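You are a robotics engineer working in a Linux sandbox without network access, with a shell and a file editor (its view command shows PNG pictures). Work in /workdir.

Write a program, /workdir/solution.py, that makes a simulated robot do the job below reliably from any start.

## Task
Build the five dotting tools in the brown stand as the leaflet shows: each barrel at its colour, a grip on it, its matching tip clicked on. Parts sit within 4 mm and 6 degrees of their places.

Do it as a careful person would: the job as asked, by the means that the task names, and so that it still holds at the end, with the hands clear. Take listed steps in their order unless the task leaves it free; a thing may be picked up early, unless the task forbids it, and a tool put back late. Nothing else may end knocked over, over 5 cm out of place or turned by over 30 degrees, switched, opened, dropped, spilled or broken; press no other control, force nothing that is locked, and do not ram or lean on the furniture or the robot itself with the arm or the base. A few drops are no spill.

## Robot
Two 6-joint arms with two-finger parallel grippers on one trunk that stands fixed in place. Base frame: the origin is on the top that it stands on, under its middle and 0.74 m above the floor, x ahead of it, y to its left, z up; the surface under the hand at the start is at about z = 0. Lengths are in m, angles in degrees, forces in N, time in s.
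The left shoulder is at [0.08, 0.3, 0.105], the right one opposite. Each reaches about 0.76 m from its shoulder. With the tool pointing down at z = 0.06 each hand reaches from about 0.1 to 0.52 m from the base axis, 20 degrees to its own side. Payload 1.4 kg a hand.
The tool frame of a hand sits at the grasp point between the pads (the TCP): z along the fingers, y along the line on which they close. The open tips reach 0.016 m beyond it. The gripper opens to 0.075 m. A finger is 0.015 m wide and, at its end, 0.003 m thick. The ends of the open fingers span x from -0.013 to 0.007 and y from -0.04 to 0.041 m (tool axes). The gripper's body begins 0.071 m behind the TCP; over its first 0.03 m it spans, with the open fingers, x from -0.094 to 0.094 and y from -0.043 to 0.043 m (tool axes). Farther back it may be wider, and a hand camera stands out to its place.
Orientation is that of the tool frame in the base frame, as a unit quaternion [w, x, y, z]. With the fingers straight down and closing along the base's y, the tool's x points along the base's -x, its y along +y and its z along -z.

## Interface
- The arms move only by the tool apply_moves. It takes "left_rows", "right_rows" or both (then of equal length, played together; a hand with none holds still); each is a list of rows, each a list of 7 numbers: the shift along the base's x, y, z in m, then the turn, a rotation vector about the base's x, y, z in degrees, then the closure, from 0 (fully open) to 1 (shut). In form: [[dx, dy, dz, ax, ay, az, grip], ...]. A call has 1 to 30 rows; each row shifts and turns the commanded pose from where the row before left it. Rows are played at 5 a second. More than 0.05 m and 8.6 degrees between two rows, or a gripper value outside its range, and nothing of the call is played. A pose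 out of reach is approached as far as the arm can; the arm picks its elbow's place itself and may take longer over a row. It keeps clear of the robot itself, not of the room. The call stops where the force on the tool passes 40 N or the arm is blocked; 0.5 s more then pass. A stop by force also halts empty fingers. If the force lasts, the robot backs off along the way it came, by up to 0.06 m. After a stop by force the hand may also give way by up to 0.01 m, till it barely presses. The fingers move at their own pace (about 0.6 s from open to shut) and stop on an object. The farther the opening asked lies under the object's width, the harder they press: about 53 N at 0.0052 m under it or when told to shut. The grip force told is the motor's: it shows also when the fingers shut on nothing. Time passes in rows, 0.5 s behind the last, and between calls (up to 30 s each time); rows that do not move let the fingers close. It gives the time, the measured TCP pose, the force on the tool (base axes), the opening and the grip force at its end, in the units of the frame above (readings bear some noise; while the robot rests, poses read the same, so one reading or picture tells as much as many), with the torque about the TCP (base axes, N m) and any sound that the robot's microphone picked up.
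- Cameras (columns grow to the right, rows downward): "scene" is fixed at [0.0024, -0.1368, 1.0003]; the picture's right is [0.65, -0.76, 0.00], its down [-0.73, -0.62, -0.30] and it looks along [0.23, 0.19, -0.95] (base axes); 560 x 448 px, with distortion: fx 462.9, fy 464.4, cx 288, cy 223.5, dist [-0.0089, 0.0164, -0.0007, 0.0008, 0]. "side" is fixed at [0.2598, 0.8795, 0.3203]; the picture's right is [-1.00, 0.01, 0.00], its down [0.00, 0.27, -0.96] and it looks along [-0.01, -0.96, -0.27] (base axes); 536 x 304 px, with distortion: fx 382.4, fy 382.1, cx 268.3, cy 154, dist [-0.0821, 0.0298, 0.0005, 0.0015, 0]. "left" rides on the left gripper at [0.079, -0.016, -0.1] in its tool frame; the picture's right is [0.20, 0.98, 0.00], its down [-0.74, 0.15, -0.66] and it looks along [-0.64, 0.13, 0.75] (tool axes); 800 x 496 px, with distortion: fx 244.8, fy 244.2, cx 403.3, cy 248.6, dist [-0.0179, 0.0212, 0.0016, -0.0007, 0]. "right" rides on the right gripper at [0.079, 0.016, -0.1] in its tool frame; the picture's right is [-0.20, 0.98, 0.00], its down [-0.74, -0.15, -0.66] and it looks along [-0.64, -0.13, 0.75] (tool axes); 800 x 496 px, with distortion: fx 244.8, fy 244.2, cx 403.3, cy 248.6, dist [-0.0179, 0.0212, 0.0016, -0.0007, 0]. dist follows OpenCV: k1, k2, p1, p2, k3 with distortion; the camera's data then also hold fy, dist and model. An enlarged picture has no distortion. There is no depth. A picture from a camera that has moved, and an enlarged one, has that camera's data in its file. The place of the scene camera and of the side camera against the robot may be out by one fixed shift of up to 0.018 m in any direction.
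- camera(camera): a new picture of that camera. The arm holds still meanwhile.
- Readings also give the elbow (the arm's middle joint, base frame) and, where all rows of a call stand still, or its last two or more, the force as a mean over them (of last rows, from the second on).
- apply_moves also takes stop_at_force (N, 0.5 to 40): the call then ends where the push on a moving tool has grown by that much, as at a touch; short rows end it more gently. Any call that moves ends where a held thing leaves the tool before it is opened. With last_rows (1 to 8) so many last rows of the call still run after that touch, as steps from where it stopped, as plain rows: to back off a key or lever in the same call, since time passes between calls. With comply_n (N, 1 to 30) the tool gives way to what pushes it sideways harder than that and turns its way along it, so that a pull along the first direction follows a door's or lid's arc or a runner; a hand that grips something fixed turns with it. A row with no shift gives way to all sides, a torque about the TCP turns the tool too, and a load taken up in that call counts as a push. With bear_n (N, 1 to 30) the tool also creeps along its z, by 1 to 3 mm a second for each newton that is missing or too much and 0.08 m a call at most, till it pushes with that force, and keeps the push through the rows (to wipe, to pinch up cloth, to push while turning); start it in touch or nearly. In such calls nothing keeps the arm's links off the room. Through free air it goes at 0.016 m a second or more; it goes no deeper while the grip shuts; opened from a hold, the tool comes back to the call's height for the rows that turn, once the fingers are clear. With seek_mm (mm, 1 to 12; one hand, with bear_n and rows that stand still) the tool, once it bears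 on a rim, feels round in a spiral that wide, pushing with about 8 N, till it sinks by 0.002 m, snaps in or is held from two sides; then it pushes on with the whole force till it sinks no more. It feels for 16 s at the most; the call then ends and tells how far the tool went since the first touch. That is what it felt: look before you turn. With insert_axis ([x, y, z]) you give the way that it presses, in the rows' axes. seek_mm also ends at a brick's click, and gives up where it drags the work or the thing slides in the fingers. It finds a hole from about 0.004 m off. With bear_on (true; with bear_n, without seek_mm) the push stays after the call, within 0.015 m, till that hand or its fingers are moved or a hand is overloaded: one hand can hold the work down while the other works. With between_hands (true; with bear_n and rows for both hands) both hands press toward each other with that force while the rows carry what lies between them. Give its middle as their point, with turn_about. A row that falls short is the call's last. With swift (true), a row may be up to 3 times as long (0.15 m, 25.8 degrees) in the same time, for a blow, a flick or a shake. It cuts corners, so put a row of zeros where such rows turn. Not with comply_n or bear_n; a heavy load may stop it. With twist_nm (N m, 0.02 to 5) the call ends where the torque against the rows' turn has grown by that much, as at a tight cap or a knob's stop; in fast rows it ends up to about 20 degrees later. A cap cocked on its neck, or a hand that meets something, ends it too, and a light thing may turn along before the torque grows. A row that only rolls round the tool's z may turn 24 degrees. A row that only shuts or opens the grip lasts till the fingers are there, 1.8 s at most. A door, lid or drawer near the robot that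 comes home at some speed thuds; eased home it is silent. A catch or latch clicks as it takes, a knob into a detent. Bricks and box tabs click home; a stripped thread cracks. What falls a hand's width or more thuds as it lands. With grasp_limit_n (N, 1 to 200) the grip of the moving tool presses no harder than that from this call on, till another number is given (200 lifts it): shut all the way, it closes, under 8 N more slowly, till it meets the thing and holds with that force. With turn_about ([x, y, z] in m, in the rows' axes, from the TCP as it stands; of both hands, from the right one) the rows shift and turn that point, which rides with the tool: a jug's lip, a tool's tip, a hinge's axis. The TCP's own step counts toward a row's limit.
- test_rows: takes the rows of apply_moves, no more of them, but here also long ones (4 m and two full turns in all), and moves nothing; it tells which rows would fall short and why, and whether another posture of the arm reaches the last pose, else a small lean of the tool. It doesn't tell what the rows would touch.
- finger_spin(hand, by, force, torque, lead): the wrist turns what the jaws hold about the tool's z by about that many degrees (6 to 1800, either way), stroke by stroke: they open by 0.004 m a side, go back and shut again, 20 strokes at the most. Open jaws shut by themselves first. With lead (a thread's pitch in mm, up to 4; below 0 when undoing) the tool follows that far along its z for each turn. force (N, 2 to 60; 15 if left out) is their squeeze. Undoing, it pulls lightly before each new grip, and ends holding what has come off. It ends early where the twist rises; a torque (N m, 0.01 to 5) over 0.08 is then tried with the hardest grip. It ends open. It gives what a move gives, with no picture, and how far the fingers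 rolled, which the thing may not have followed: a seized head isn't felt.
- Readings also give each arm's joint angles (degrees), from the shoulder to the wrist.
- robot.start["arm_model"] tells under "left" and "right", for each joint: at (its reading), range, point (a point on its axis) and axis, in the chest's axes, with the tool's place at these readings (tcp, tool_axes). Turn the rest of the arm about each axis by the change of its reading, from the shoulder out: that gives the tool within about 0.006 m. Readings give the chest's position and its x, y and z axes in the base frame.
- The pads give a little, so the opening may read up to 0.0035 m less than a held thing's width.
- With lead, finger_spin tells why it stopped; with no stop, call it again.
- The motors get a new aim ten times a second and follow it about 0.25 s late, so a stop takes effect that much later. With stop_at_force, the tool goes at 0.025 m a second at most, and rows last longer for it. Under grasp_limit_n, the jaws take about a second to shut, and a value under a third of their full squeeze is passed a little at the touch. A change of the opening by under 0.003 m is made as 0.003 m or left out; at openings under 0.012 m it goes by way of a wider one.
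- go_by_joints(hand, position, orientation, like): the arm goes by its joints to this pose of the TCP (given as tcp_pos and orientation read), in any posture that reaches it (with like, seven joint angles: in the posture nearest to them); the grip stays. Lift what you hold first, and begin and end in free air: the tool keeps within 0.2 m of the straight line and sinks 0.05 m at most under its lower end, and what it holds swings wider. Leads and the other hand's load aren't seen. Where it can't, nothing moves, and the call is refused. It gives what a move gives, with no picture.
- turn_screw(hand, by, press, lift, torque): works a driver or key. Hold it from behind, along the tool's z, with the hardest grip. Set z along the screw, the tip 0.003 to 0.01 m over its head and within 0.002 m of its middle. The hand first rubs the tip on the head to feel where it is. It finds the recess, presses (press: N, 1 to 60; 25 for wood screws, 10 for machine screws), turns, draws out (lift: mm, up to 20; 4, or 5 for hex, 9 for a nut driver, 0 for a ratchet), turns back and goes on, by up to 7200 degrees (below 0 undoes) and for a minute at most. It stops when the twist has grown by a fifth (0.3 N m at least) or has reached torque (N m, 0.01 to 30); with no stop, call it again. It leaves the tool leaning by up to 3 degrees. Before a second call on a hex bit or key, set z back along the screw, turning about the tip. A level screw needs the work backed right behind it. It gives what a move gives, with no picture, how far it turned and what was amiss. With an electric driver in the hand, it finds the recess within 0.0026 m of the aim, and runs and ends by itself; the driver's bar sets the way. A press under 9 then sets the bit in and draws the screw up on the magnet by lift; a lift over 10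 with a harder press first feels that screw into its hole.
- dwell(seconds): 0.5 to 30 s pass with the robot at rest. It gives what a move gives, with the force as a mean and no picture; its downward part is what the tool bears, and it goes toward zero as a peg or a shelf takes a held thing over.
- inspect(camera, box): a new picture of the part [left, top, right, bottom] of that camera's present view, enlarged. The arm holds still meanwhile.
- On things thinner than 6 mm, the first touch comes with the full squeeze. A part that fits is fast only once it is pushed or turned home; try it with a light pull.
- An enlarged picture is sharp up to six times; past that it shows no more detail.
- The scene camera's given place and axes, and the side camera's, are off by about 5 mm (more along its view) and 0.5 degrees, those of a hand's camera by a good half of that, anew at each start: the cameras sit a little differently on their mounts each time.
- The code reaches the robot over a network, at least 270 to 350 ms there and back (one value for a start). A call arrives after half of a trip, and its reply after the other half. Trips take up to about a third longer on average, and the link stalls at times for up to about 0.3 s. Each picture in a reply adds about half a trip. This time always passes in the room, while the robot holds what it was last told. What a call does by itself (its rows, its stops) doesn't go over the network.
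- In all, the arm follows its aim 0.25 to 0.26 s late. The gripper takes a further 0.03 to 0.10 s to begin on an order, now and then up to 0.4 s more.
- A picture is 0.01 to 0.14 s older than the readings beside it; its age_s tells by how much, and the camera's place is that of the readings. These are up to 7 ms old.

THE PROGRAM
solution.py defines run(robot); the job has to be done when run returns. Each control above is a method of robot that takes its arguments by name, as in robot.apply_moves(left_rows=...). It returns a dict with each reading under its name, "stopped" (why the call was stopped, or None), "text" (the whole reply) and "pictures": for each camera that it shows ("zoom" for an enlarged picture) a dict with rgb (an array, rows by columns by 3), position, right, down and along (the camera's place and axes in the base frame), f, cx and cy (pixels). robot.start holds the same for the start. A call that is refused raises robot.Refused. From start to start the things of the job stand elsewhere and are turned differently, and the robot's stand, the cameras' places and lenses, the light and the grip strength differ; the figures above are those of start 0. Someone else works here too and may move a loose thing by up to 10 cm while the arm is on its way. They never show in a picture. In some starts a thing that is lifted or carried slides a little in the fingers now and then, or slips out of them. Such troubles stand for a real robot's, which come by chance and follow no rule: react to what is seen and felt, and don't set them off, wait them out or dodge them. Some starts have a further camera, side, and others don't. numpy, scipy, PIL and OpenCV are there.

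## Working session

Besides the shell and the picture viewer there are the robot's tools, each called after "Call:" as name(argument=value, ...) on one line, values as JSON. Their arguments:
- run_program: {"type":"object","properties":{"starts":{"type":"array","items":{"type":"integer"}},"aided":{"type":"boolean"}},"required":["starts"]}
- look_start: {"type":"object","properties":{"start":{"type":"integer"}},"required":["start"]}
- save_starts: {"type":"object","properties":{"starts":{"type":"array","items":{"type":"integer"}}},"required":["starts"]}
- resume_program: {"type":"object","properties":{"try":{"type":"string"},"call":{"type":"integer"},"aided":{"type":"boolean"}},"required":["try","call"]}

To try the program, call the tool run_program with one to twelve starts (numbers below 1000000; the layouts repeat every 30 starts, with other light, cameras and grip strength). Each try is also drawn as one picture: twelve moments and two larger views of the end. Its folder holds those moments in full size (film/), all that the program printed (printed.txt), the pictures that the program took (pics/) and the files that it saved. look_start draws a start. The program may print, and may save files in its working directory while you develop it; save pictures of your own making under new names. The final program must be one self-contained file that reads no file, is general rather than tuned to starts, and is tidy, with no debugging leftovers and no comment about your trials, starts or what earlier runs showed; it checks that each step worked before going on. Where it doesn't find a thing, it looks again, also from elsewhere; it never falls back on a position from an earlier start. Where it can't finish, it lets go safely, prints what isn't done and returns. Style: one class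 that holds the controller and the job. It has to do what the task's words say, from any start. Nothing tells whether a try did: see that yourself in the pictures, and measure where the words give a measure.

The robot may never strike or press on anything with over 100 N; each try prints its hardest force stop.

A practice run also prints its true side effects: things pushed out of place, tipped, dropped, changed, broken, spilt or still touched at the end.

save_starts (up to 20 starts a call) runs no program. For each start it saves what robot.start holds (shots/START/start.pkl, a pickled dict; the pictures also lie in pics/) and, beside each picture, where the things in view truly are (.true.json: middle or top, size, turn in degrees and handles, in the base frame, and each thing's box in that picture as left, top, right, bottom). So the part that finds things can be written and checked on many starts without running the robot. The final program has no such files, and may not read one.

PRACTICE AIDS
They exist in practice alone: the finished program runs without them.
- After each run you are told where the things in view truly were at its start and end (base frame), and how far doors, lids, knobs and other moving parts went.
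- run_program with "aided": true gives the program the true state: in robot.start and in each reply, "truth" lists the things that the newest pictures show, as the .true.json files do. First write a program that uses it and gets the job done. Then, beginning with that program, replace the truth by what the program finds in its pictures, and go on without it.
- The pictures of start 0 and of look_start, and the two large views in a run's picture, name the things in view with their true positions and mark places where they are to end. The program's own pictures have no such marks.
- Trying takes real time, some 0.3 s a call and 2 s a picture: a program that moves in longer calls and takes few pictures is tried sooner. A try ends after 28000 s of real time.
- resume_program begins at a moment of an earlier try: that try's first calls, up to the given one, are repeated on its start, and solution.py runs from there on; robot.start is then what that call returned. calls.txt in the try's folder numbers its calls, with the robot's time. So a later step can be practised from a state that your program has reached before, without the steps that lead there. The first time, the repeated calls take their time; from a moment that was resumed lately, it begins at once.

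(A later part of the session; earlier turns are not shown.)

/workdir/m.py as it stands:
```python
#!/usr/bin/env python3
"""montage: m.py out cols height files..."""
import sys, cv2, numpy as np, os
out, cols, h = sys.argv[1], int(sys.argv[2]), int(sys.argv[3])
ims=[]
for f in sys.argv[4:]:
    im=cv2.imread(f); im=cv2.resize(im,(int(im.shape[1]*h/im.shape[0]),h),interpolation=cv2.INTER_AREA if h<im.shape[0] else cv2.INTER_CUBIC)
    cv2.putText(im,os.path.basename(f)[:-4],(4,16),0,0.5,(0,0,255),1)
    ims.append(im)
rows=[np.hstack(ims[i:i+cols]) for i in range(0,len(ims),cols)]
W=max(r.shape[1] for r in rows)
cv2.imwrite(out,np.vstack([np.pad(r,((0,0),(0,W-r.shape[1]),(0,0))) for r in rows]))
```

```bash
cd /workdir && grep -B42 -A30 "SETBACK 471" runs/024_start10/notes.txt | cut -c1-215
```

```text
  #434 t=641.4 l n=1 d=[0. 0. 0.] w=[0. 0. 0.] g=0.65  p [262.4  52.8 145.6] dr [ 0.2  0.2 -0.1] F [0.9, -1.9, 1.0] o 0.0259 0.0   
  #435 t=643.3 l n=5 d=[-11.   15.3  53.9] w=[-13.1 -12.1   0.4] g=0.65  p [249.8  71.1 199.2] dr [-12.5 -11.2   0.5] F [0.6, -1.4, 2.1] o 0.0259 0.0   
    fit95 pics [436, 437] ['tip', 'barrel'] support [[0.97, 0.94], [0.99, 0.9]] [-0.34 -1.72 -0.68] [ 0.07  0.15 -0.08] | [-0.52  1.72 -0.46] [-1.39 -1.29  0.01] | [-0.49 -0.65  0.  ] [-0.09  0.01  0.  ] 0.4s
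  >> off [ 0.42 -0.34 -1.58] tilt [-1.14  1.65] seat [266.74  52.26 123.22] [0.07 0.08] sup [[0.97, 0.94], [0.99, 0.9]] sd [0.37 0.37 0.43]
ADVANCE tip green call 437
TAKE right green tip [ 208.37 -405.41    6.51] [ 0.18  0.97 -0.18] cost 1.64 grasp pitch 87 direct
  #438 t=646.8 r n=1 d=[0. 0. 0.] w=[0. 0. 0.] g=0.65  p [264.4 -24.7 151.4] dr [-0.1  0.1 -0. ] F [-0.4, -2.5, -0.2] o 0.0266 0.0   
  #439 t=652.3 r n=22 d=[ -54.4 -378.9  -77.3] w=[-67.2  71.2  -3.6] g=0.65  p [ 212.3 -402.6   75.6] dr [-76.2  43.2  29. ] F [1.6, 0.3, 0.4] o 0.0266 0.1   
  detect pic 440 grt:0.97 blt:0.84 put:0.93
  #441 t=655.0 r n=4 d=[-0.5 -3.  -1.4] w=[11.6 -1.6  4.7] g=0.65  p [ 211.3 -406.6   74.1] dr [11.3 -1.8  4.8] F [0.3, 0.8, -1.8] o 0.0266 0.0   
  #442 t=657.3 r n=3 d=[  0.5   1.  -34.8] w=[ 0.3  0.3 -0. ] g=0.65 {'stop_at_force': 15} p [ 210.8 -405.5   39.3] dr [0.5 1.  0.1] F [0.2, 0.2, 1.2] o 0.0266 0.1   
    fit96 pics [443] ['tip'] support [[0.81]] [ 0.29  1.81 -3.46] [ 6.26 -0.59  1.06] 0.1s
  #444 t=659.9 r n=3 d=[  1.2   0.8 -22.3] w=[ 6.2 -1.3  0.7] g=0.65 {'stop_at_force': 12} p [ 212.7 -405.2   17.1] dr [ 6.2 -1.6  0.6] F [-2.0, 1.4, 0.1] o 0.0266 0.0   
  #445 t=661.2 r n=1 d=[0. 0. 0.] w=[0. 0. 0.] g=1.00  p [ 213.  -404.9   17. ] dr [0.1 0.1 0. ] F [-1.1, -0.7, 0.5] o 0.0126 56.3   
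  #446 t=662.9 r n=4 d=[-0.1  0.1 55. ] w=[0. 0. 0.] g=1.00  p [ 212.9 -404.3   71.2] dr [0. 0. 0.] F [-0.2, -0.3, -1.3] o 0.0126 56.5   
    fit97 pics [447] ['tip'] support [[0.83]] [ 0.44 -1.28  2.89] [-2.68  0.17 -0.1 ] 0.1s
  in hand: pitch 89.8 depth 5.5 (3.0) height 11.4 (10.5)
ADVANCE tip green call 447
  #448 t=669.9 r n=26 d=[ 51.7 404.4  87.1] w=[ 82.5 -51.1  43. ] g=1.00  p [264.2  -0.  160.2] dr [ 75.7 -40.2 -36.6] F [0.0, -1.2, -0.1] o 0.0126 55.6   
  #449 t=671.5 l n=1 d=[0. 0. 0.] w=[0. 0. 0.] g=0.00  p [250.3  70.7 200.1] dr [-0.2 -0.5 -0.1] F [-1.7, 0.3, -0.1] o 0.0747 0.0   
  #450 t=674.0 l n=8 d=[-35.7  -6.4  15.3] w=[-35.9 -16.1 -30.3] g=0.00  p [215.   63.  214.6] dr [-34.3 -15.3 -31.3] F [0.7, -0.8, 2.0] o 0.0747 0.0   
    fit98 pics [451, 452] ['tip', 'barrel'] support [[0.73, 0.8], [0.85, 0.96]] [-1.29  1.98  0.25] [ 0.39 -0.13  0.  ] | [ 0.94  0.67 -0.32] [ 0.09 -0.5   0.  ] | [-1.29  1.32 -1.21] [0.24 0.46 0.  ] 0.4s
  >> off [ 0.71 -0.15 28.23] tilt [-0.87  0.33] seat [266.25   7.16 122.  ] [ 0.52 -0.25] sup [[0.73, 0.8], [0.85, 0.96]] sd [0.3  0.19 0.2 ]
  #453 t=676.8 r n=2 d=[ -0.7   0.2 -18.7] w=[ 0.3  0.9 -0. ] g=1.00  p [264.   -0.1 140.5] dr [ 0.3  0.6 -0.2] F [-0.3, 0.1, 1.6] o 0.0126 55.6   
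    fit99 pics [454, 455] ['tip', 'barrel'] support [[0.8, 0.91], [0.66, 0.96]] [ 0.75 -0.31  0.69] [-0.05 -0.01  0.05] | [0.19 0.41 0.7 ] [ 0.09 -0.37  0.01] | [-0.07  0.57 -0.53] [0.35 0.38 0.  ] 0.4s
  >> off [0.   0.32 8.8 ] tilt [-0.53  0.07] seat [266.93   7.05 122.68] [ 0.43 -0.36] sup [[0.8, 0.91], [0.66, 0.96]] sd [0.47 0.28 0.36]
  #456 t=679.8 r n=3 d=[ 0.   0.  -6.3] w=[-0. -0. -0.] g=1.00  p [264.7   0.9 138.9] dr [ 1.1 -0.4 -0.1] F [-1.4, -0.9, 2.1] o 0.0126 56.6   
  #457 t=681.4 r n=3 d=[ -1.4  -3.7 -20.5] w=[-5.  2. -0.] g=1.00  p [265.    3.2 136.6] dr [-0.9  0.5  0. ] F [1.9, 0.6, 5.1] o 0.0126 55.8   
    fit100 pics [458, 459] ['tip', 'barrel'] support [[0.66, 0.87], [0.6, 0.71]] [-0.5   0.36 -0.78] [ 0.22 -0.25 -0.01] | [0.21 0.12 0.02] [ 0.14 -0.14 -0.  ] | [-0.41  1.36 -0.01] [-0.72  1.03  0.01] 0.4s
  >> off [-0.35  1.04  4.43] tilt [-1.24 -1.36] seat [268.45   9.66 123.17] [1.09 0.71] sup [[0.66, 0.87], [0.6, 0.71]] sd [0.58 0.35 0.44]
  #460 t=684.4 r n=3 d=[ 1.4  3.7 20.5] w=[ 5. -2.  0.] g=1.00  p [264.2   0.8 137.5] dr [ 0.9 -0.1 -0. ] F [0.5, 0.2, 2.8] o 0.0126 56.0   
  #461 t=685.7 r n=1 d=[0. 0. 0.] w=[0. 0. 0.] g=0.65  p [263.6   0.3 134.8] dr [-0.7  0.2  0.2] F [0.7, -0.2, 1.7] o 0.0255 0.1   
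  #462 t=687.4 r n=4 d=[ 0. -0. 55.] w=[-0.  0. -0.] g=0.65  p [262.2   1.5 189.1] dr [0. 0. 0.] F [0.8, 0.3, -2.3] o 0.0255 0.0   
    fit101 pics [463, 464] ['tip', 'barrel'] support [[0.94, 0.29], [0.9, 0.41]] [-0.28  0.09  0.38] [-0.03  0.01 -0.02] | [-1.16 -1.61 -0.39] [ 1.82 -0.88 -0.02] | [-2.23 -2.9   0.  ] [-0.02 -0.    0.  ] 0.4s
  >> off [-0.1  -0.02  5.06] tilt [-1.18 -3.39] seat [266.35   6.9  123.21] [0.06 0.01] sup [[0.94, 0.29], [0.9, 0.41]] sd [0.37 0.21 0.12]
    fit102 pics [465, 466] ['tip', 'barrel'] support [[0.94, 0.29], [0.91, 0.4]] [-0.39  0.26  0.44] [-0.03  0.03 -0.03] | [-1.2  -1.71 -0.41] [ 1.8  -0.84 -0.01] | [-2.29 -3.05  0.  ] [-0.04 -0.    0.  ] 0.4s
  >> off [-0.08 -0.    5.04] tilt [-1.15 -3.39] seat [266.29   6.78 123.21] [0.06 0.03] sup [[0.94, 0.29], [0.91, 0.4]] sd [0.4  0.23 0.13]
  #467 t=693.7 l n=11 d=[106.2  -4.3 -26.9] w=[34.4 19.6 43.6] g=0.00  p [320.3  58.7 188.7] dr [35.7 20.1 41.1] F [-2.5, 2.7, -2.4] o 0.0747 0.1   
    fit103 pics [468, 469] ['tip', 'barrel'] support [[0.95, 0.29], [0.86, 0.34]] [0.33 1.29 0.58] [ 0.04 -0.11  0.05] | [-1.01 -1.96 -0.31] [ 1.66 -0.47 -0.01] | [-2.5  -3.65  0.  ] [-0.19  0.11  0.  ] 0.4s
  >> off [0.09 0.07 5.15] tilt [-0.89 -3.4 ] seat [266.3    6.45 123.21] [0.17 0.18] sup [[0.95, 0.29], [0.86, 0.34]] sd [0.36 0.2  0.12]
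    fit104 pics [470, 471] ['tip', 'barrel'] support [[0.94, 0.29], [0.85, 0.46]] [0.32 1.43 0.76] [ 0.04 -0.08  0.06] | [-1.01 -1.99 -0.34] [ 1.65 -0.44 -0.  ] | [-2.49 -3.67  0.  ] [-0.17  0.09  0.  ] 0.4s
  >> off [0.13 0.09 5.12] tilt [-0.84 -3.37] seat [266.26   6.4  123.21] [0.15 0.16] sup [[0.94, 0.29], [0.85, 0.46]] sd [0.39 0.22 0.13]
SETBACK 471 the tip is not on the green tool
  #472 t=698.3 r n=1 d=[0. 0. 0.] w=[0. 0. 0.] g=0.00  p [262.7   0.4 189.5] dr [-0.4  0.1 -0. ] F [1.0, 0.2, -1.0] o 0.0747 0.1   
  #473 t=701.2 l n=10 d=[ 11.2 271.8  32.8] w=[-0.5 -2.3 39.9] g=0.00  p [333.8 333.4 220.7] dr [-0.4 -2.5 40. ] F [0.6, -0.2, -0.5] o 0.0747 0.2   
  #474 t=707.1 r n=20 d=[-40.4  -8.2 -78.9] w=[-123.8    5.2   51.6] g=0.00  p [224.2  -6.3 110.5] dr [-116.6    4.6   64.6] F [-1.7, -3.8, -1.0] o 0.0747 0.2   
  detect pic 475 blt:0.84 put:0.93
ADVANCE tip green call 475
  #476 t=716.1 r n=22 d=[ 107.6 -323.3  108.7] w=[  47.    -4.  -131.4] g=0.00  p [ 330.9 -331.2  218.9] dr [  55.5  -23.4 -125.5] F [-0.7, 0.3, -0.6] o 0.0747 0.0   
  #477 t=725.8 l n=30 d=[-104.9 -304.4 -118. ] w=[  85.2  -21.  -152.7] g=0.00  p [226.9  26.  102.9] dr [  86.4    4.7 -150.8] F [0.1, 0.2, 0.2] o 0.0747 0.0   
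  detect pic 478 grt:0.82 blt:0.84 put:0.93
TAKE right green tip [237.67   8.25  61.21] [0. 0. 1.] cost 0.41 grasp pitch 62 direct
  #479 t=730.7 r n=1 d=[0. 0. 0.] w=[0. 0. 0.] g=0.65  p [ 331.  -331.   219.4] dr [0.1 0.  0. ] F [0.5, 0.5, 0.7] o 0.0263 0.1   
  #480 t=737.4 l n=26 d=[104.6 304.4 118.9] w=[-84.6  12.7 150.8] g=0.00  p [332.3 331.4 221.5] dr [-86.2  -4.1 150.4] F [-1.2, 0.1, -1.1] o 0.0747 0.1   
  #481 t=741.5 r n=15 d=[ -92.5  329.8 -101.6] w=[ 15.1 -25.8  59.8] g=0.65  p [238.2  -1.9 118.5] dr [ 16.8 -28.4  57.8] F [0.5, 0.2, 1.8] o 0.0263 0.0   
  detect pic 482 grt:0.82 blt:0.84 put:0.93
  #483 t=744.8 r n=3 d=[  0.3   0.8 -35.7] w=[ 0.2 -0.2  0.1] g=0.65 {'stop_at_force': 15} p [240.1  -0.5  82.4] dr [ 0.4 -0.   0.1] F [-0.8, 0.0, 1.5] o 0.0263 0.0   
    fit105 pics [484] ['tip'] support [[0.0]] [0. 0. 0.] [ 0.  0. -0.] 0.1s
SETBACK 484 the green tip is not where it was
  #485 t=747.2 r n=4 d=[-0.1 -0.2 55. ] w=[-0.  0. -0.] g=0.65  p [240.4   0.6 136.1] dr [ 0.1 -0.1  0. ] F [-0.8, 0.5, -1.3] o 0.0263 0.0   
  #486 t=748.6 r n=1 d=[0. 0. 0.] w=[0. 0. 0.] g=0.00  p [239.6   0.7 136.8] dr [ 0.1 -0.   0.2] F [-0.7, -0.7, -0.1] o 0.0747 0.0   
  #487 t=753.7 r n=19 d=[-28.2  23.1 -30.3] w=[-97.4 -27.5  73.4] g=0.00  p [211.1  22.8 106.4] dr [-87.9 -33.8  81.9] F [0.3, -2.7, -0.2] o 0.0747 0.2   
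  detect pic 488 blt:0.84 put:0.93
ADVANCE tip green call 488
  detect pic 489 blt:0.84 put:0.93
  detect pic 490 blt:0.84 put:0.93
  #491 t=767.4 r n=26 d=[ 120.7 -352.4  112.8] w=[  45.7   18.2 -157.4] g=0.00  p [ 331.1 -329.5  218.2] dr [  70.5  -11.4 -147.9] F [-0.2, 1.4, -0.9] o 0.0747 0.0   
  #492 t=771.5 l n=16 d=[-181.4 -246.   -85.3] w=[-42.5  64.3  43.2] g=0.00  p [150.5  85.8 134.8] dr [-36.3  52.3  61.8] F [2.1, -0.1, 1.3] o 0.0747 0.1   
  detect pic 493 blt:0.84 put:0.93
  #494 t=776.8 r n=10 d=[-132.9  169.7 -112.3] w=[ 3.4 55.  -4.2] g=0.00  p [ 198.9 -159.6  106.7] dr [ 3.9 53.4 -9.7] F [-0.3, 0.6, 0.9] o 0.0747 0.0   
  detect pic 495 blt:1.00 put:0.99
  #496 t=783.4 r n=15 d=[127.9  45.5   1.2] w=[  3.8 -12.2 -84.7] g=0.00  p [ 325.9 -114.3  107.5] dr [  0.9   1.1 -85.5] F [0.2, -0.2, -0.9] o 0.0747 0.1   
  detect pic 497 blt:1.00 put:0.99
```

```bash
cd /workdir && cd runs/024_start10 && python3 ../../m.py ../../v/a.png 1 400 fit099.jpg fit100.jpg fit101.jpg fit103.jpg
```

```text
(no output)
```

View /workdir/v/a.png

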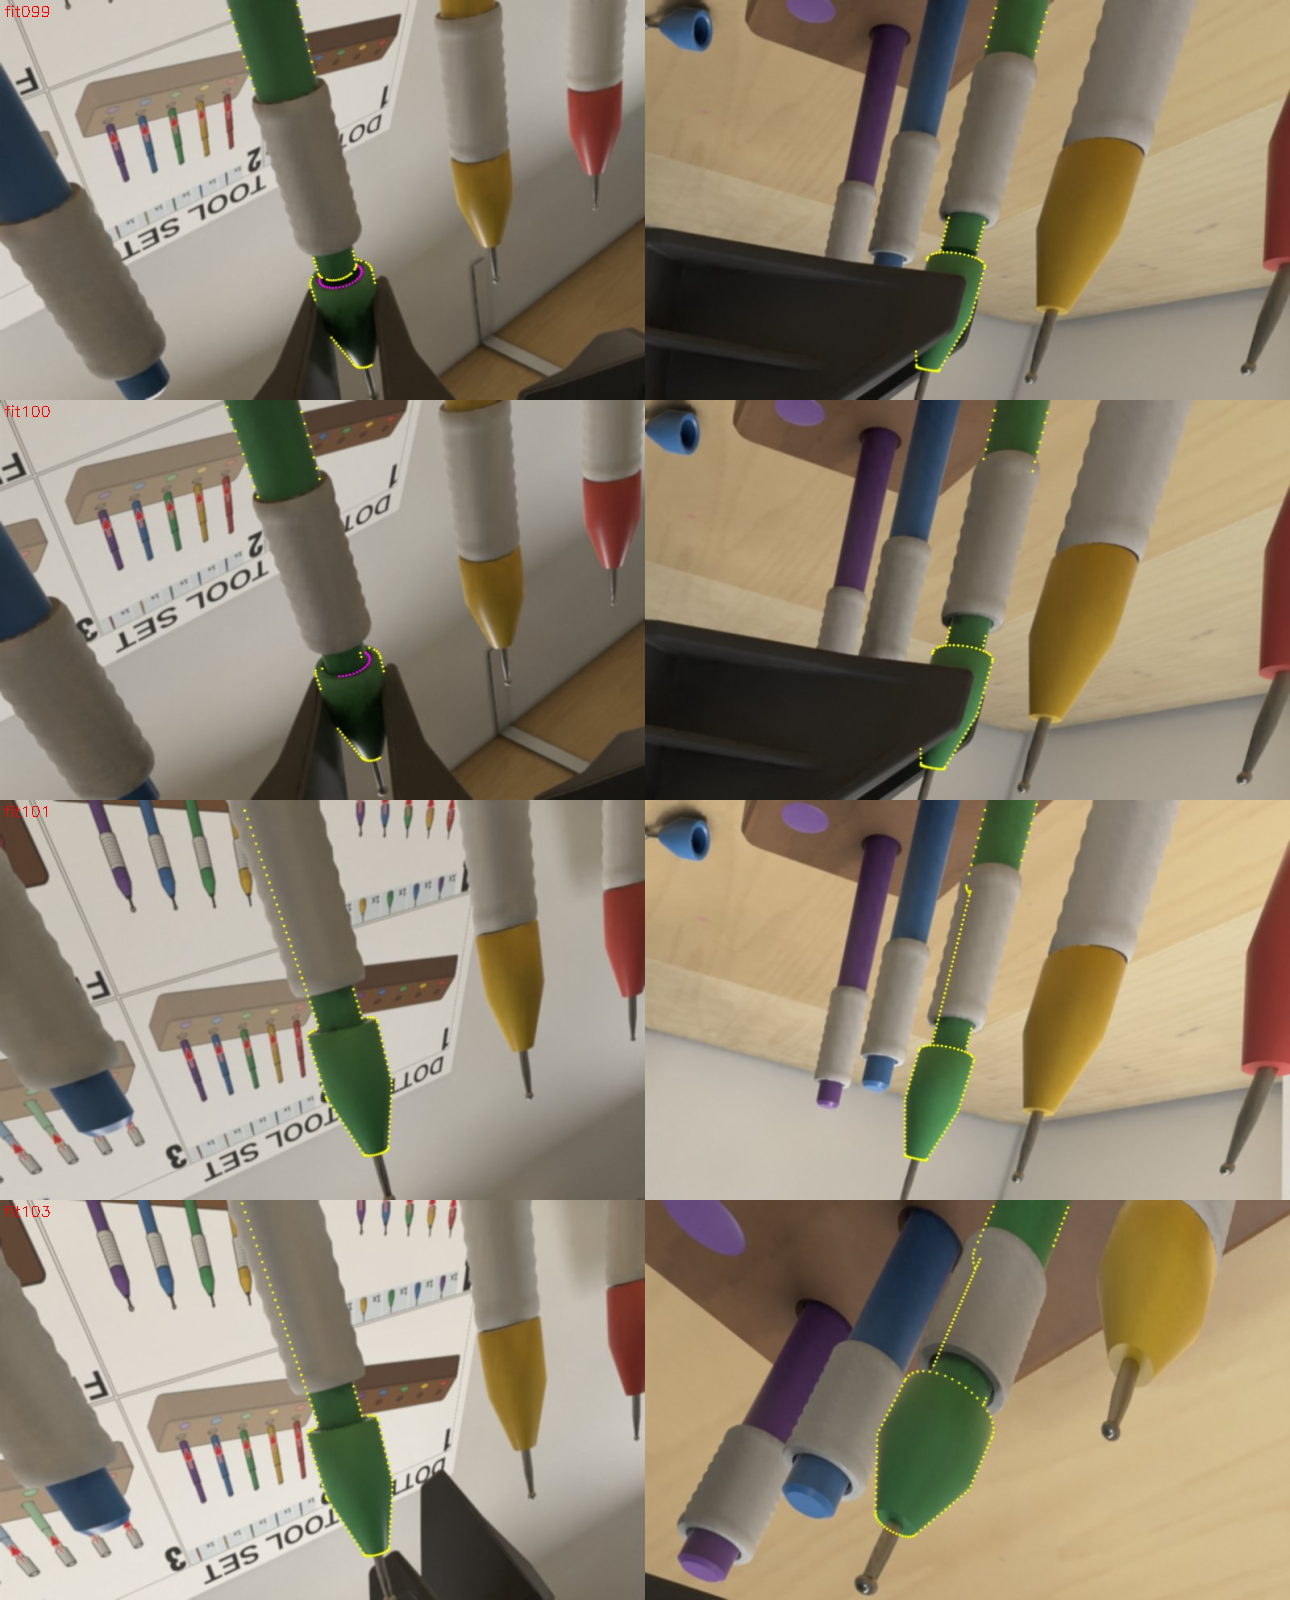

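```bash
cd /workdir && awk '/SETBACK 527/,/SETBACK 701/' runs/024_start10/notes.txt | grep -v "fit\|detect pic" | cut -c1-175 | head -120
```

```text
SETBACK 527 no tip for the green tool was found
ADVANCE tip green call 527
  #528 t=850.2 r n=19 d=[-10.  459.   51.2] w=[  4.4   2.4 102. ] g=0.00  p [245.3 -31.5 142.5] dr [ -4.1   2.6 101.7] F [0.0, -0.1, 0.9] o 0.0747 0.0   
TAKE right green tip [238.38   7.37  68.26] [-0.  0.  1.] cost 0.41 grasp pitch 62 direct
  #530 t=854.1 r n=1 d=[0. 0. 0.] w=[0. 0. 0.] g=0.65  p [246.3 -31.5 142.3] dr [ 0.1 -0.  -0.2] F [0.0, 0.1, -1.2] o 0.0259 0.0   
  #531 t=859.4 r n=22 d=[ -7.1  29.4 -17.5] w=[   7.1 -105.2  102.8] g=0.65  p [238.   -0.3 126.4] dr [ -12.2 -101.9  104.7] F [0.8, -0.1, 1.7] o 0.0259 0.1   
  #533 t=862.0 r n=1 d=[0. 0. 0.] w=[0. 0. 0.] g=0.00  p [238.3  -0.5 126.4] dr [0.1 0.1 0. ] F [-1.0, 0.5, 0.5] o 0.0747 0.0   
  #534 t=867.1 r n=19 d=[-43.8  14.8   3.3] w=[-96.3 -20.1  67.6] g=0.00  p [194.   14.9 130. ] dr [-84.  -26.8  80. ] F [-0.2, -2.4, -0.6] o 0.0747 0.0   
  REPLAN
ADVANCE tip green call 535
  #536 t=875.1 r n=23 d=[ 137.8 -344.5   89.2] w=[  58.9  -11.5 -147.2] g=0.00  p [ 330.2 -330.7  218.1] dr [  62.6  -13.6 -144.7] F [0.0, -0.4, 0.9] o 0.0747 0.0   
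  #537 t=881.9 l n=20 d=[ -28.6 -391.4  -13.6] w=[ -1.9 -23.1 -80.7] g=0.00  p [219.8  19.2 100.2] dr [  3.   -1.8 -81.8] F [-0.2, 2.9, -1.8] o 0.0747 0.0   
TAKE right green tip [238.63   8.93  61.21] [0. 0. 1.] cost 0.41 grasp pitch 62 direct
  #539 t=887.0 r n=1 d=[0. 0. 0.] w=[0. 0. 0.] g=0.65  p [ 330.4 -330.4  218. ] dr [ 0.2  0.1 -0.4] F [0.8, -0.3, 0.4] o 0.0263 0.0   
  #540 t=894.3 l n=25 d=[111.7 311.1 121.5] w=[-70.6  22.6 143.9] g=0.00  p [331.5 330.2 220.5] dr [-71.8 -11.9 145.2] F [2.2, 0.0, 1.6] o 0.0747 0.0   
  #541 t=898.4 r n=15 d=[ -90.9  329.9 -100.2] w=[ 15.3 -26.5  60. ] g=0.65  p [239.4   0.2 118.5] dr [ 17.1 -29.6  58.3] F [0.6, -0.9, 1.0] o 0.0263 0.0   
  #543 t=901.6 r n=3 d=[  0.1  -0.6 -35.7] w=[ 0.   0.1 -0.4] g=0.65 {'stop_at_force': 15} p [239.7  -0.8  82.6] dr [-0.2 -0.  -0.6] F [0.6, 0.6, 1.1] o 0.0263 0.0   
SETBACK 544 the green tip is not where it was
  #545 t=904.0 r n=4 d=[-0.1 -0.2 55. ] w=[-0.  0. -0.] g=0.65  p [239.9  -1.  137.3] dr [0.2 0.  0. ] F [-0.5, -1.0, -1.4] o 0.0263 0.0   
  #546 t=905.2 r n=1 d=[0. 0. 0.] w=[0. 0. 0.] g=0.00  p [240.2  -1.1 137.2] dr [0. 0. 0.] F [-0.3, -0.1, -0.2] o 0.0751 0.2   
  #547 t=910.5 r n=20 d=[-35.4 -36.4 -56.5] w=[-88.2 -40.1  80.9] g=0.00  p [205.5 -37.5  81. ] dr [-82.7 -34.4  88.2] F [1.1, -1.9, 0.1] o 0.0751 0.0   
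ADVANCE tip green call 548
  #549 t=914.3 r n=4 d=[-0.5 63.  43.4] w=[ 0.2 -1.9 18.4] g=0.00  p [204.5  27.  124. ] dr [ 0.3 -2.1 18.6] F [-0.3, -3.4, -1.6] o 0.0751 0.0   
  #551 t=919.4 r n=6 d=[ -0.8 -66.6 -19.7] w=[ 0.1 -5.6  1.8] g=0.00  p [207.  -40.8 104.5] dr [ 0.2 -5.8  2. ] F [-0.1, 1.5, -0.2] o 0.0751 0.1   
  #553 t=926.2 l n=15 d=[-165.6 -249.1 -113.5] w=[-32.3  51.6  57.3] g=0.00  p [167.7  81.1 107.5] dr [-32.9  50.   59. ] F [2.2, -0.2, 0.8] o 0.0747 0.1   
TAKE right green tip [232.18   8.56  61.22] [-0.  0.  1.] cost 0.41 grasp pitch 62 direct
  #555 t=930.0 r n=1 d=[0. 0. 0.] w=[0. 0. 0.] g=0.65  p [206.1 -40.2 104. ] dr [0. 0. 0.] F [0.8, 0.2, -0.2] o 0.0263 0.1   
  #556 t=936.4 r n=25 d=[26.9 39.4 13.8] w=[ 91.2  56.8 -94.4] g=0.65  p [231.3  -1.5 116.8] dr [ 86.8  56.3 -98.7] F [-1.5, -2.0, -0.9] o 0.0263 0.0   
  #558 t=939.6 r n=3 d=[  1.8   0.7 -34.1] w=[-0.  -0.1  0.2] g=0.65 {'stop_at_force': 15} p [233.9  -0.1  82.9] dr [0.1 0.2 0.1] F [-0.6, 0.3, 1.6] o 0.0263 0.0   
SETBACK 559 the green tip is not where it was
  #560 t=941.9 r n=4 d=[-0.1 -0.2 55. ] w=[-0.  0. -0.] g=0.65  p [232.6   0.3 137.9] dr [ 0.  -0.2  0.2] F [0.5, -1.4, -2.5] o 0.0263 0.0   
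  #561 t=943.4 r n=1 d=[0. 0. 0.] w=[0. 0. 0.] g=0.00  p [233.1  -0.2 138.2] dr [ 0.   0.1 -0.1] F [-0.1, 0.7, -0.6] o 0.0747 0.1   
  #562 t=949.5 r n=23 d=[ 34.2 -37.7 -34.4] w=[  1.9 130.3 -63.2] g=0.00  p [266.9 -38.7 104.1] dr [  3.5 106.9 -93.7] F [-3.2, 0.2, -0.3] o 0.0747 0.0   
ADVANCE tip blue call 563
TAKE right blue tip [ 205.21 -199.54   15.43] [-0.65 -0.73 -0.22] cost 0.52 grasp pitch 103 STAGED
  #564 t=954.0 r n=1 d=[0. 0. 0.] w=[0. 0. 0.] g=0.65  p [266.4 -39.1 104. ] dr [-0.1  0.3  0.1] F [-0.5, 0.1, 0.3] o 0.0259 0.5   
  #565 t=958.7 r n=18 d=[ -56.3 -159.8  -20.8] w=[-23.  -37.2 106. ] g=0.65  p [ 212.4 -198.    82.5] dr [ -2.9 -32.9 109.5] F [2.1, 0.3, 0.4] o 0.0259 0.0   
  #567 t=962.1 r n=3 d=[ -3.8  -0.2 -34.3] w=[-0.  -0.5  0.6] g=0.65 {'stop_at_force': 15} p [ 207.9 -198.8   49. ] dr [ 0.  -0.4  0.8] F [-0.2, 0.7, 0.3] o 0.0259 0.0   
  #569 t=964.5 r n=3 d=[  0.4   0.4 -21.8] w=[-1.   0.7  0. ] g=0.65 {'stop_at_force': 12} p [ 207.5 -199.1   26.9] dr [-1.3  0.9  0.2] F [-1.4, -1.6, 0.1] o 0.0259 0.2   
  #570 t=965.7 r n=1 d=[0. 0. 0.] w=[0. 0. 0.] g=1.00  p [ 207.5 -198.6   26.9] dr [ 0.2 -0.2 -0. ] F [0.6, -0.6, 0.2] o 0.0129 56.0   
  #571 t=967.4 r n=4 d=[-0.2 -0.1 55. ] w=[-0.  0. -0.] g=1.00  p [ 207.5 -198.3   82.2] dr [0.  0.  0.2] F [0.1, -1.5, -1.5] o 0.0129 56.4   
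  in hand: pitch 102.5 depth 5.8 (5.0) height 8.7 (8.0)
  #573 t=972.4 r n=16 d=[66.2 36.1 -1.1] w=[  4.1  -1.7 101. ] g=1.00  p [ 274.  -162.6   80.3] dr [  3.2   1.  100.9] F [-1.9, -1.7, -0.8] o 0.0129 56.1   
  #574 t=973.9 r n=3 d=[ -0.1   0.5 -42.2] w=[-0.2 -0.3  0.2] g=1.00  p [ 274.7 -170.    42. ] dr [-2.5 -1.  -0.4] F [0.6, -2.7, 5.1] o 0.0129 56.0   
  #575 t=975.5 r n=5 d=[ -0.8   7.9 -15.9] w=[2.3 0.7 0.7] g=1.00 {'stop_at_force': 10} p [ 273.3 -176.1   38.7] dr [-1.6 -0.2 -0.1] F [-0.9, -1.2, 0.3] o 0.0129 55.9 stopped 
  #576 t=976.7 r n=1 d=[0. 0. 0.] w=[0. 0. 0.] g=0.65  p [ 272.  -177.6   38.8] dr [-0.4  0.6 -0. ] F [-2.4, -2.7, 3.3] o 0.0255 0.0   
  #577 t=978.4 r n=4 d=[-0.2 -0.1 55. ] w=[-0.  0. -0.] g=0.65  p [ 275.5 -174.5   92.3] dr [ 0.9 -0.6  0. ] F [-1.8, -1.7, -1.0] o 0.0259 0.0   
ADVANCE tip blue call 577
TAKE right blue tip [ 274.67 -175.87   28.04] [ 0.84 -0.51 -0.17] cost 0.67 grasp pitch 77 direct
  #578 t=984.8 r n=26 d=[ 1.7 -3.4  4.4] w=[ -27.8    7.  -177.6] g=0.65  p [ 274.9 -177.2   97.9] dr [ -31.4   11.6 -176.3] F [-2.0, 0.7, -0.7] o 0.0259 0.1   
  #580 t=989.0 r n=4 d=[  3.1  -4.5 -48.6] w=[ 2.2  3.2 -1.2] g=0.65 {'stop_at_force': 15} p [ 278.3 -181.7   49. ] dr [ 2.2  2.9 -1.3] F [0.3, 1.8, 0.7] o 0.0259 0.0   
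  #582 t=991.5 r n=3 d=[ -0.1   0.6 -21.2] w=[-0.3 -0.2  0.2] g=0.65 {'stop_at_force': 12} p [ 278.8 -180.3   29. ] dr [ 0.  -0.   0.1] F [0.2, -0.6, 3.6] o 0.0259 0.1   
  #583 t=992.5 r n=1 d=[-0.6 -0.8 -1.2] w=[-0.3 -0.2  0.1] g=0.65 {'stop_at_force': 12} p [ 277.8 -180.8   28.8] dr [-0.2 -0.1 -0.1] F [2.5, 0.3, 3.6] o 0.0259 0.0   
  #584 t=993.8 r n=1 d=[0. 0. 0.] w=[0. 0. 0.] g=1.00  p [ 277.1 -181.3   28.9] dr [-0.2  0.2 -0.1] F [1.8, 0.4, 2.0] o 0.0126 56.0   
  #585 t=995.4 r n=4 d=[-0.3 -0.1 55. ] w=[0. 0. 0.] g=1.00  p [ 278.7 -180.5   80.6] dr [-0.1 -0.2  0. ] F [-1.1, -0.2, -1.1] o 0.0126 55.8   
  in hand: pitch 76.8 depth 4.4 (5.0) height 10.7 (10.5)
ADVANCE tip blue call 586
  #587 t=1000.9 r n=19 d=[-11.5 135.1  79.3] w=[   9.9 -105.1   64.8] g=1.00  p [267.9 -46.3 159.7] dr [  17.8 -108.2   57.8] F [0.9, 0.3, 1.1] o 0.0126 55.7   
  #588 t=1007.8 l n=26 d=[ 54.1 -68.5  73.2] w=[ -64.7  -79.7 -115.7] g=0.00  p [220.4  13.6 179.3] dr [ -13.8 -108.9 -109.6] F [-1.6, 1.2, -1.2] o 0.0747 0.1   
  >> off [ 8.07  3.99 24.08] tilt [-0.81 -0.96] seat [262.76 -39.92 124.82] [0.23 0.22] sup [[0.76, 0.01], [0.9, 0.34]] sd [0.61 0.54 0.3 ]
  >> off [ 4.1  13.38 25.35] tilt [-0.79 -0.84] seat [266.8  -49.08 123.67] [0.37 0.13] sup [[0.76, 0.0], [0.94, 0.41]] sd [0.72 0.62 0.35]
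SETBACK 592 the tip and its seat on the blue tool were not made out
  #593 t=1015.7 l n=19 d=[-4.9 52.9 -6.4] w=[ 79.1 -59.6 -72.9] g=0.00  p [216.1  65.2 174.7] dr [ 66.2 -60.8 -83.2] F [0.6, 1.3, -0.6] o 0.0747 0.0   
ADVANCE tip blue call 594
  #595 t=1017.9 r n=2 d=[  1.7 -27.5  -0.3] w=[-0.3 -0.2 -7.4] g=1.00  p [269.2 -74.4 160.8] dr [-0.3 -0.6 -7.4] F [1.0, 0.4, 1.1] o 0.0126 56.0   
  #596 t=1024.3 l n=26 d=[103.9 -44.1 -22.2] w=[-44.7  18.4 171.5] g=0.00  p [320.2  20.9 151.4] dr [-59.4   7.4 167.7] F [-1.9, 1.4, -2.0] o 0.0747 0.1   
  >> off [-0.4  -0.08 28.03] tilt [-1.42 -0.87] seat [273.37 -64.8  121.45] [0.2 0.1] sup [[0.79, 0.95], [0.78, 0.83]] sd [0.54 0.4  0.25]
  #599 t=1027.2 r n=2 d=[  0.6   0.4 -18.1] w=[-1.1  1.2 -0. ] g=1.00  p [269.3 -74.2 142.6] dr [-1.4  1.1 -0.3] F [-0.4, -0.2, 0.5] o 0.0126 56.3   
  >> off [-0.19 -0.92  8.94] tilt [0.06 0.35] seat [273.17 -64.42 121.61] [0.32 0.01] sup [[0.59, 0.73], [0.63, 0.73]] sd [0.54 0.38 0.3 ]
  #602 t=1029.7 r n=1 d=[0.  0.9 0.5] w=[ 0.3  0.  -0. ] g=1.00  p [269.4 -73.6 142. ] dr [0.1 0.3 0.1] F [0.4, 0.5, -1.6] o 0.0126 55.9   
  >> off [0.2  0.19 8.03] tilt [ 0.14 -0.09] seat [273.01 -64.59 123.2 ] [ 0.26 -0.09] sup [[0.52, 0.82], [0.65, 0.69]] sd [0.62 0.43 0.37]
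  #605 t=1032.4 r n=2 d=[ 0.   0.  -5.5] w=[-0. -0. -0.] g=1.00  p [270.4 -71.9 140.4] dr [ 0.8 -0.7 -0. ] F [-0.1, -1.1, 1.6] o 0.0126 55.5   
  #606 t=1033.9 r n=3 d=[ -6.1  -7.1 -20.5] w=[-4.2  3.3  0.2] g=1.00  p [269.2 -72.  137. ] dr [-0.7  0.6 -0.1] F [0.0, -0.4, 4.1] o 0.0126 56.0   
  >> off [0.2  0.49 2.64] tilt [-0.37 -1.12] seat [272.98 -63.31 123.2 ] [0.09 0.46] sup [[0.61, 0.82], [0.72, 0.76]] sd [0.64 0.45 0.37]
  #609 t=1036.9 r n=3 d=[ 6.1  7.1 20.5] w=[ 4.2 -3.3 -0.2] g=1.00  p [270.2 -71.4 139. ] dr [ 0.5 -0.2 -0.1] F [0.8, 0.1, -0.8] o 0.0126 55.1   
  #610 t=1038.1 r n=1 d=[0. 0. 0.] w=[0. 0. 0.] g=0.65  p [269.6 -70.9 138.3] dr [-0.1 -0.   0.1] F [0.5, -1.4, 0.3] o 0.0255 0.1   
  #611 t=1039.8 r n=4 d=[-0.  -0.  54.9] w=[-0.  0. -0.] g=0.65  p [270.5 -72.7 191.3] dr [-0.5  0.3 -0.1] F [-2.0, 0.1, -2.9] o 0.0255 0.1   
  >> off [0.24 0.08 4.23] tilt [-1.07 -1.08] seat [273.63 -65.78 123.2 ] [-0.19 -0.15] sup [[0.9, 0.67], [0.65, 0.91]] sd [0.38 0.24 0.05]
ADVANCE tip blue call 613
  #614 t=1044.7 l n=12 d=[ 10.6 309.   70.4] w=[  0.4 -10.4   6.1] g=0.00  p [332.3 330.1 222.9] dr [  0.2 -10.8   5.8] F [2.4, 0.9, 1.5] o 0.0747 0.0   
  #615 t=1047.0 r n=7 d=[ -6.7 -11.9   4.8] w=[-31.9  30.9   6.6] g=0.65  p [262.2 -84.8 196.4] dr [-31.3  30.8   7.5] F [-1.8, -0.1, -1.4] o 0.0255 0.1   
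  #616 t=1052.8 l n=19 d=[-141.  -377.9  -66.7] w=[-35.3 -42.1 -52. ] g=0.00  p [190.2 -48.1 156.4] dr [-26.8 -47.3 -53.4] F [-0.4, 0.5, 1.9] o 0.0747 0.1   
  >> off [ 0.16 -0.21  3.91] tilt [-0.92 -1.56] seat [274.14 -65.19 123.2 ] [0.19 0.19] sup [[0.9, 0.89], [0.95, 0.92]] sd [0.39 0.35 0.39]
  #619 t=1056.0 r n=4 d=[ 10.5  10.8 -32.7] w=[-11.1   9.2   0.1] g=0.65  p [272.1 -72.8 164. ] dr [-10.8   9.1   0.5] F [-1.5, -1.8, -0.7] o 0.0255 0.0   
  #620 t=1057.6 r n=4 d=[  3.1   1.5 -15.3] w=[-5.   3.9 -0.3] g=0.65  p [275.5 -72.3 147.4] dr [-5.3  4.1 -0.5] F [-3.0, -2.7, -2.2] o 0.0255 0.0   
  #621 t=1058.9 r n=1 d=[0. 0. 0.] w=[0. 0. 0.] g=1.00  p [275.4 -72.2 147.4] dr [0.1 0.  0. ] F [-0.2, -0.3, -0.8] o 0.0129 55.7   
  >> off [ 0.89 -0.85  4.49] tilt [-2.41 -1.99] seat [274.41 -65.55 123.2 ] [ 0.24 -0.1 ] sup [[0.68, 0.79], [0.54, 0.96]] sd [0.52 0.36 0.68]
  #624 t=1061.5 r n=1 d=[-0.5  1.3  0.5] w=[-2.5  1.9  0. ] g=1.00  p [275.5 -70.1 149.2] dr [-2.5  1.8  0.3] F [-1.2, -3.3, 0.0] o 0.0129 55.4   
  #625 t=1062.8 r n=2 d=[-0.6 -0.8 -3.5] w=[ 0.1  0.1 -0. ] g=1.00  p [274.8 -71.4 147.4] dr [ 0.3 -0.1 -0.1] F [1.5, 0.4, 6.3] o 0.0129 56.5   
  #626 t=1064.1 r n=2 d=[ 0.1  0.5 -3.4] w=[-0.2  0.2  0. ] g=1.00  p [274.3 -71.2 146.1] dr [-0.2 -0.2  0.1] F [0.1, -0.4, 10.1] o 0.0129 56.6   
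  #627 t=1065.4 r n=2 d=[ 0.6  0.3 -3.4] w=[-0.1  0.4 -0. ] g=1.00  p [274.2 -71.2 144.1] dr [ 0.   0.5 -0.1] F [1.0, 0.7, 15.8] o 0.0129 56.1   
  #628 t=1066.7 r n=2 d=[ 0.7  0.3 -3.5] w=[-0.1 -0.1  0. ] g=1.00  p [275.1 -70.8 142.3] dr [-0.3 -0.3  0.1] F [-0.4, -0.8, 16.3] o 0.0129 55.5   
  #629 t=1067.9 r n=2 d=[-0.2 -0.1 -3.5] w=[ 0.2  0.1 -0. ] g=1.00  p [276.6 -70.2 139.6] dr [ 0.2  0.1 -0.1] F [-1.1, -0.8, 18.1] o 0.0129 55.9  {'heard': 'snap'} 
  #630 t=1069.2 r n=2 d=[-0.5 -0.3 12.9] w=[ 0.2 -0.7  0. ] g=1.00  p [275.9 -69.3 144.7] dr [-0.1 -0.1  0.1] F [-0.5, -2.3, 0.5] o 0.0129 55.6   
  #631 t=1070.5 r n=1 d=[0. 0. 0.] w=[0. 0. 0.] g=0.65  p [276.1 -69.5 144.7] dr [0. 0. 0.] F [-0.1, 0.0, 0.3] o 0.0259 0.0   
  #632 t=1072.5 r n=6 d=[-11.8 -14.7  51.6] w=[ 18.1 -15.   -0. ] g=0.65  p [263.6 -85.1 196.3] dr [ 18.1 -14.9  -0.4] F [0.3, 0.2, -0.2] o 0.0259 0.0   
  >> off [ 0.17 -0.08 -2.4 ] tilt [0.29 0.7 ] seat [273.64 -65.55 123.2 ] [ 0.16 -0.02] sup [[0.98, 0.84], [1.0, 0.89]] sd [0.33 0.31 0.39]
ADVANCE tip purple call 634
TAKE right purple tip [ 162.45 -248.88   15.32] [-0.94  0.2  -0.27] cost 0.11 grasp pitch 90 STAGED
  #635 t=1077.6 r n=10 d=[ -98.4 -166.  -114.8] w=[ -7.3  15.2 -61.2] g=0.65  p [ 165.8 -250.    80.2] dr [ -6.2  14.8 -60.9] F [-1.4, 0.8, 0.4] o 0.0259 0.2   
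  #637 t=1079.9 r n=2 d=[ 6.6 -2.   1.7] w=[ 1.4  5.6 -2.1] g=0.65  p [ 171.7 -252.9   81.3] dr [ 1.3  5.7 -2.5] F [-1.0, 0.2, -0.6] o 0.0259 0.2   
  #638 t=1082.2 r n=3 d=[  0.7   0.9 -34.4] w=[ 0.1 -0.1  0.4] g=0.65 {'stop_at_force': 15} p [ 171.7 -251.9   48.5] dr [-0.1  0.1  0.6] F [1.1, 0.7, 2.0] o 0.0259 0.2   
  #640 t=1084.6 r n=3 d=[ -1.9   0.9 -22.9] w=[0.5 0.9 0.2] g=0.65 {'stop_at_force': 12} p [ 169.1 -250.7   26.5] dr [0.6 0.4 0.4] F [0.1, 0.0, -0.3] o 0.0259 0.1   
  #641 t=1085.8 r n=1 d=[ 0.7 -0.3 -0.9] w=[-0.1  0.5 -0.2] g=0.65 {'stop_at_force': 12} p [ 169.5 -250.6   25.2] dr [ 0.   0.9 -0.2] F [-0.9, -1.7, -0.3] o 0.0255 0.0   
  #642 t=1087.0 r n=1 d=[0. 0. 0.] w=[0. 0. 0.] g=1.00  p [ 169.5 -250.5   25.1] dr [ 0.   0.1 -0. ] F [-0.6, -0.8, 0.4] o 0.0129 56.5   
  #643 t=1088.7 r n=4 d=[-0.1  0.  55. ] w=[-0.  0. -0.] g=1.00  p [ 171.1 -251.    80.5] dr [-0.1 -0.1 -0. ] F [-0.2, -0.7, -1.9] o 0.0129 56.2   
  in hand: pitch 95.8 depth 6.0 (5.0) height 8.3 (8.0)
  #645 t=1094.9 r n=21 d=[103.4  50.1  -0.2] w=[-17.6 -21.2 127.9] g=1.00  p [ 274.3 -202.2   79.2] dr [ -6.5  -7.8 130.2] F [1.1, 0.4, 1.2] o 0.0129 56.0   
  #646 t=1096.4 r n=3 d=[  0.4   1.4 -41.9] w=[-0.1 -0.2  0.4] g=1.00  p [ 274.3 -200.1   37.3] dr [-0.1 -0.   0.8] F [1.0, -0.5, 1.6] o 0.0129 55.7   
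  #647 t=1097.9 r n=3 d=[  0.4  -0.7 -12. ] w=[ 0.  -0.2 -0.4] g=1.00 {'stop_at_force': 10} p [ 275.2 -200.7   26.1] dr [ 0.2 -0.3 -0.3] F [-0.6, 0.9, 4.9] o 0.0129 55.8   
  #648 t=1099.1 r n=1 d=[0. 0. 0.] w=[0. 0. 0.] g=0.65  p [ 275.2 -200.7   25.9] dr [0. 0. 0.] F [-1.0, -0.4, 3.2] o 0.0259 0.0   
  #649 t=1100.8 r n=4 d=[-0.2 -0.1 55. ] w=[-0.  0.  0.] g=0.65  p [ 276.3 -199.2   79.8] dr [0.  0.1 0.2] F [0.8, -0.1, -1.6] o 0.0259 0.1   
ADVANCE tip purple call 649
TAKE right purple tip [ 275.78 -201.07   16.17] [ 0.49 -0.84 -0.22] cost 0.4 grasp pitch 72 direct
  #650 t=1107.0 r n=26 d=[ 2.6 -4.9  5. ] w=[   2.8   76.3 -164.6] g=0.65  p [ 277.9 -205.2   85.4] dr [ 18.  -57.5 168.5] F [-0.4, 0.4, 0.9] o 0.0259 0.1   
  #652 t=1110.5 r n=3 d=[  2.4   1.7 -36.6] w=[-0.6 -0.3 -5.1] g=0.65 {'stop_at_force': 15} p [ 280.2 -203.5   50.1] dr [-0.7 -0.2 -5. ] F [-0.5, 0.7, 0.4] o 0.0259 0.0   
  #654 t=1112.9 r n=3 d=[  0.2  -0.1 -22.9] w=[-1.2 -0.8  0.3] g=0.65 {'stop_at_force': 12} p [ 280.5 -203.1   27.6] dr [-0.8 -0.6  0.1] F [-0.8, -0.6, 0.8] o 0.0259 0.0   
  #655 t=1114.2 r n=1 d=[0. 0. 0.] w=[0. 0. 0.] g=1.00  p [ 279.8 -203.1   27.3] dr [0.1 0.1 0.1] F [-0.8, 0.2, 2.2] o 0.0129 55.8   
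  #656 t=1115.8 r n=4 d=[-0.2  0.  55.1] w=[0. 0. 0.] g=1.00  p [ 279.5 -203.1   80.9] dr [ 0.  -0.1 -0.1] F [0.3, -0.6, -1.2] o 0.0129 56.1   
  in hand: pitch 71.6 depth 3.4 (4.0) height 11.0 (10.5)
```

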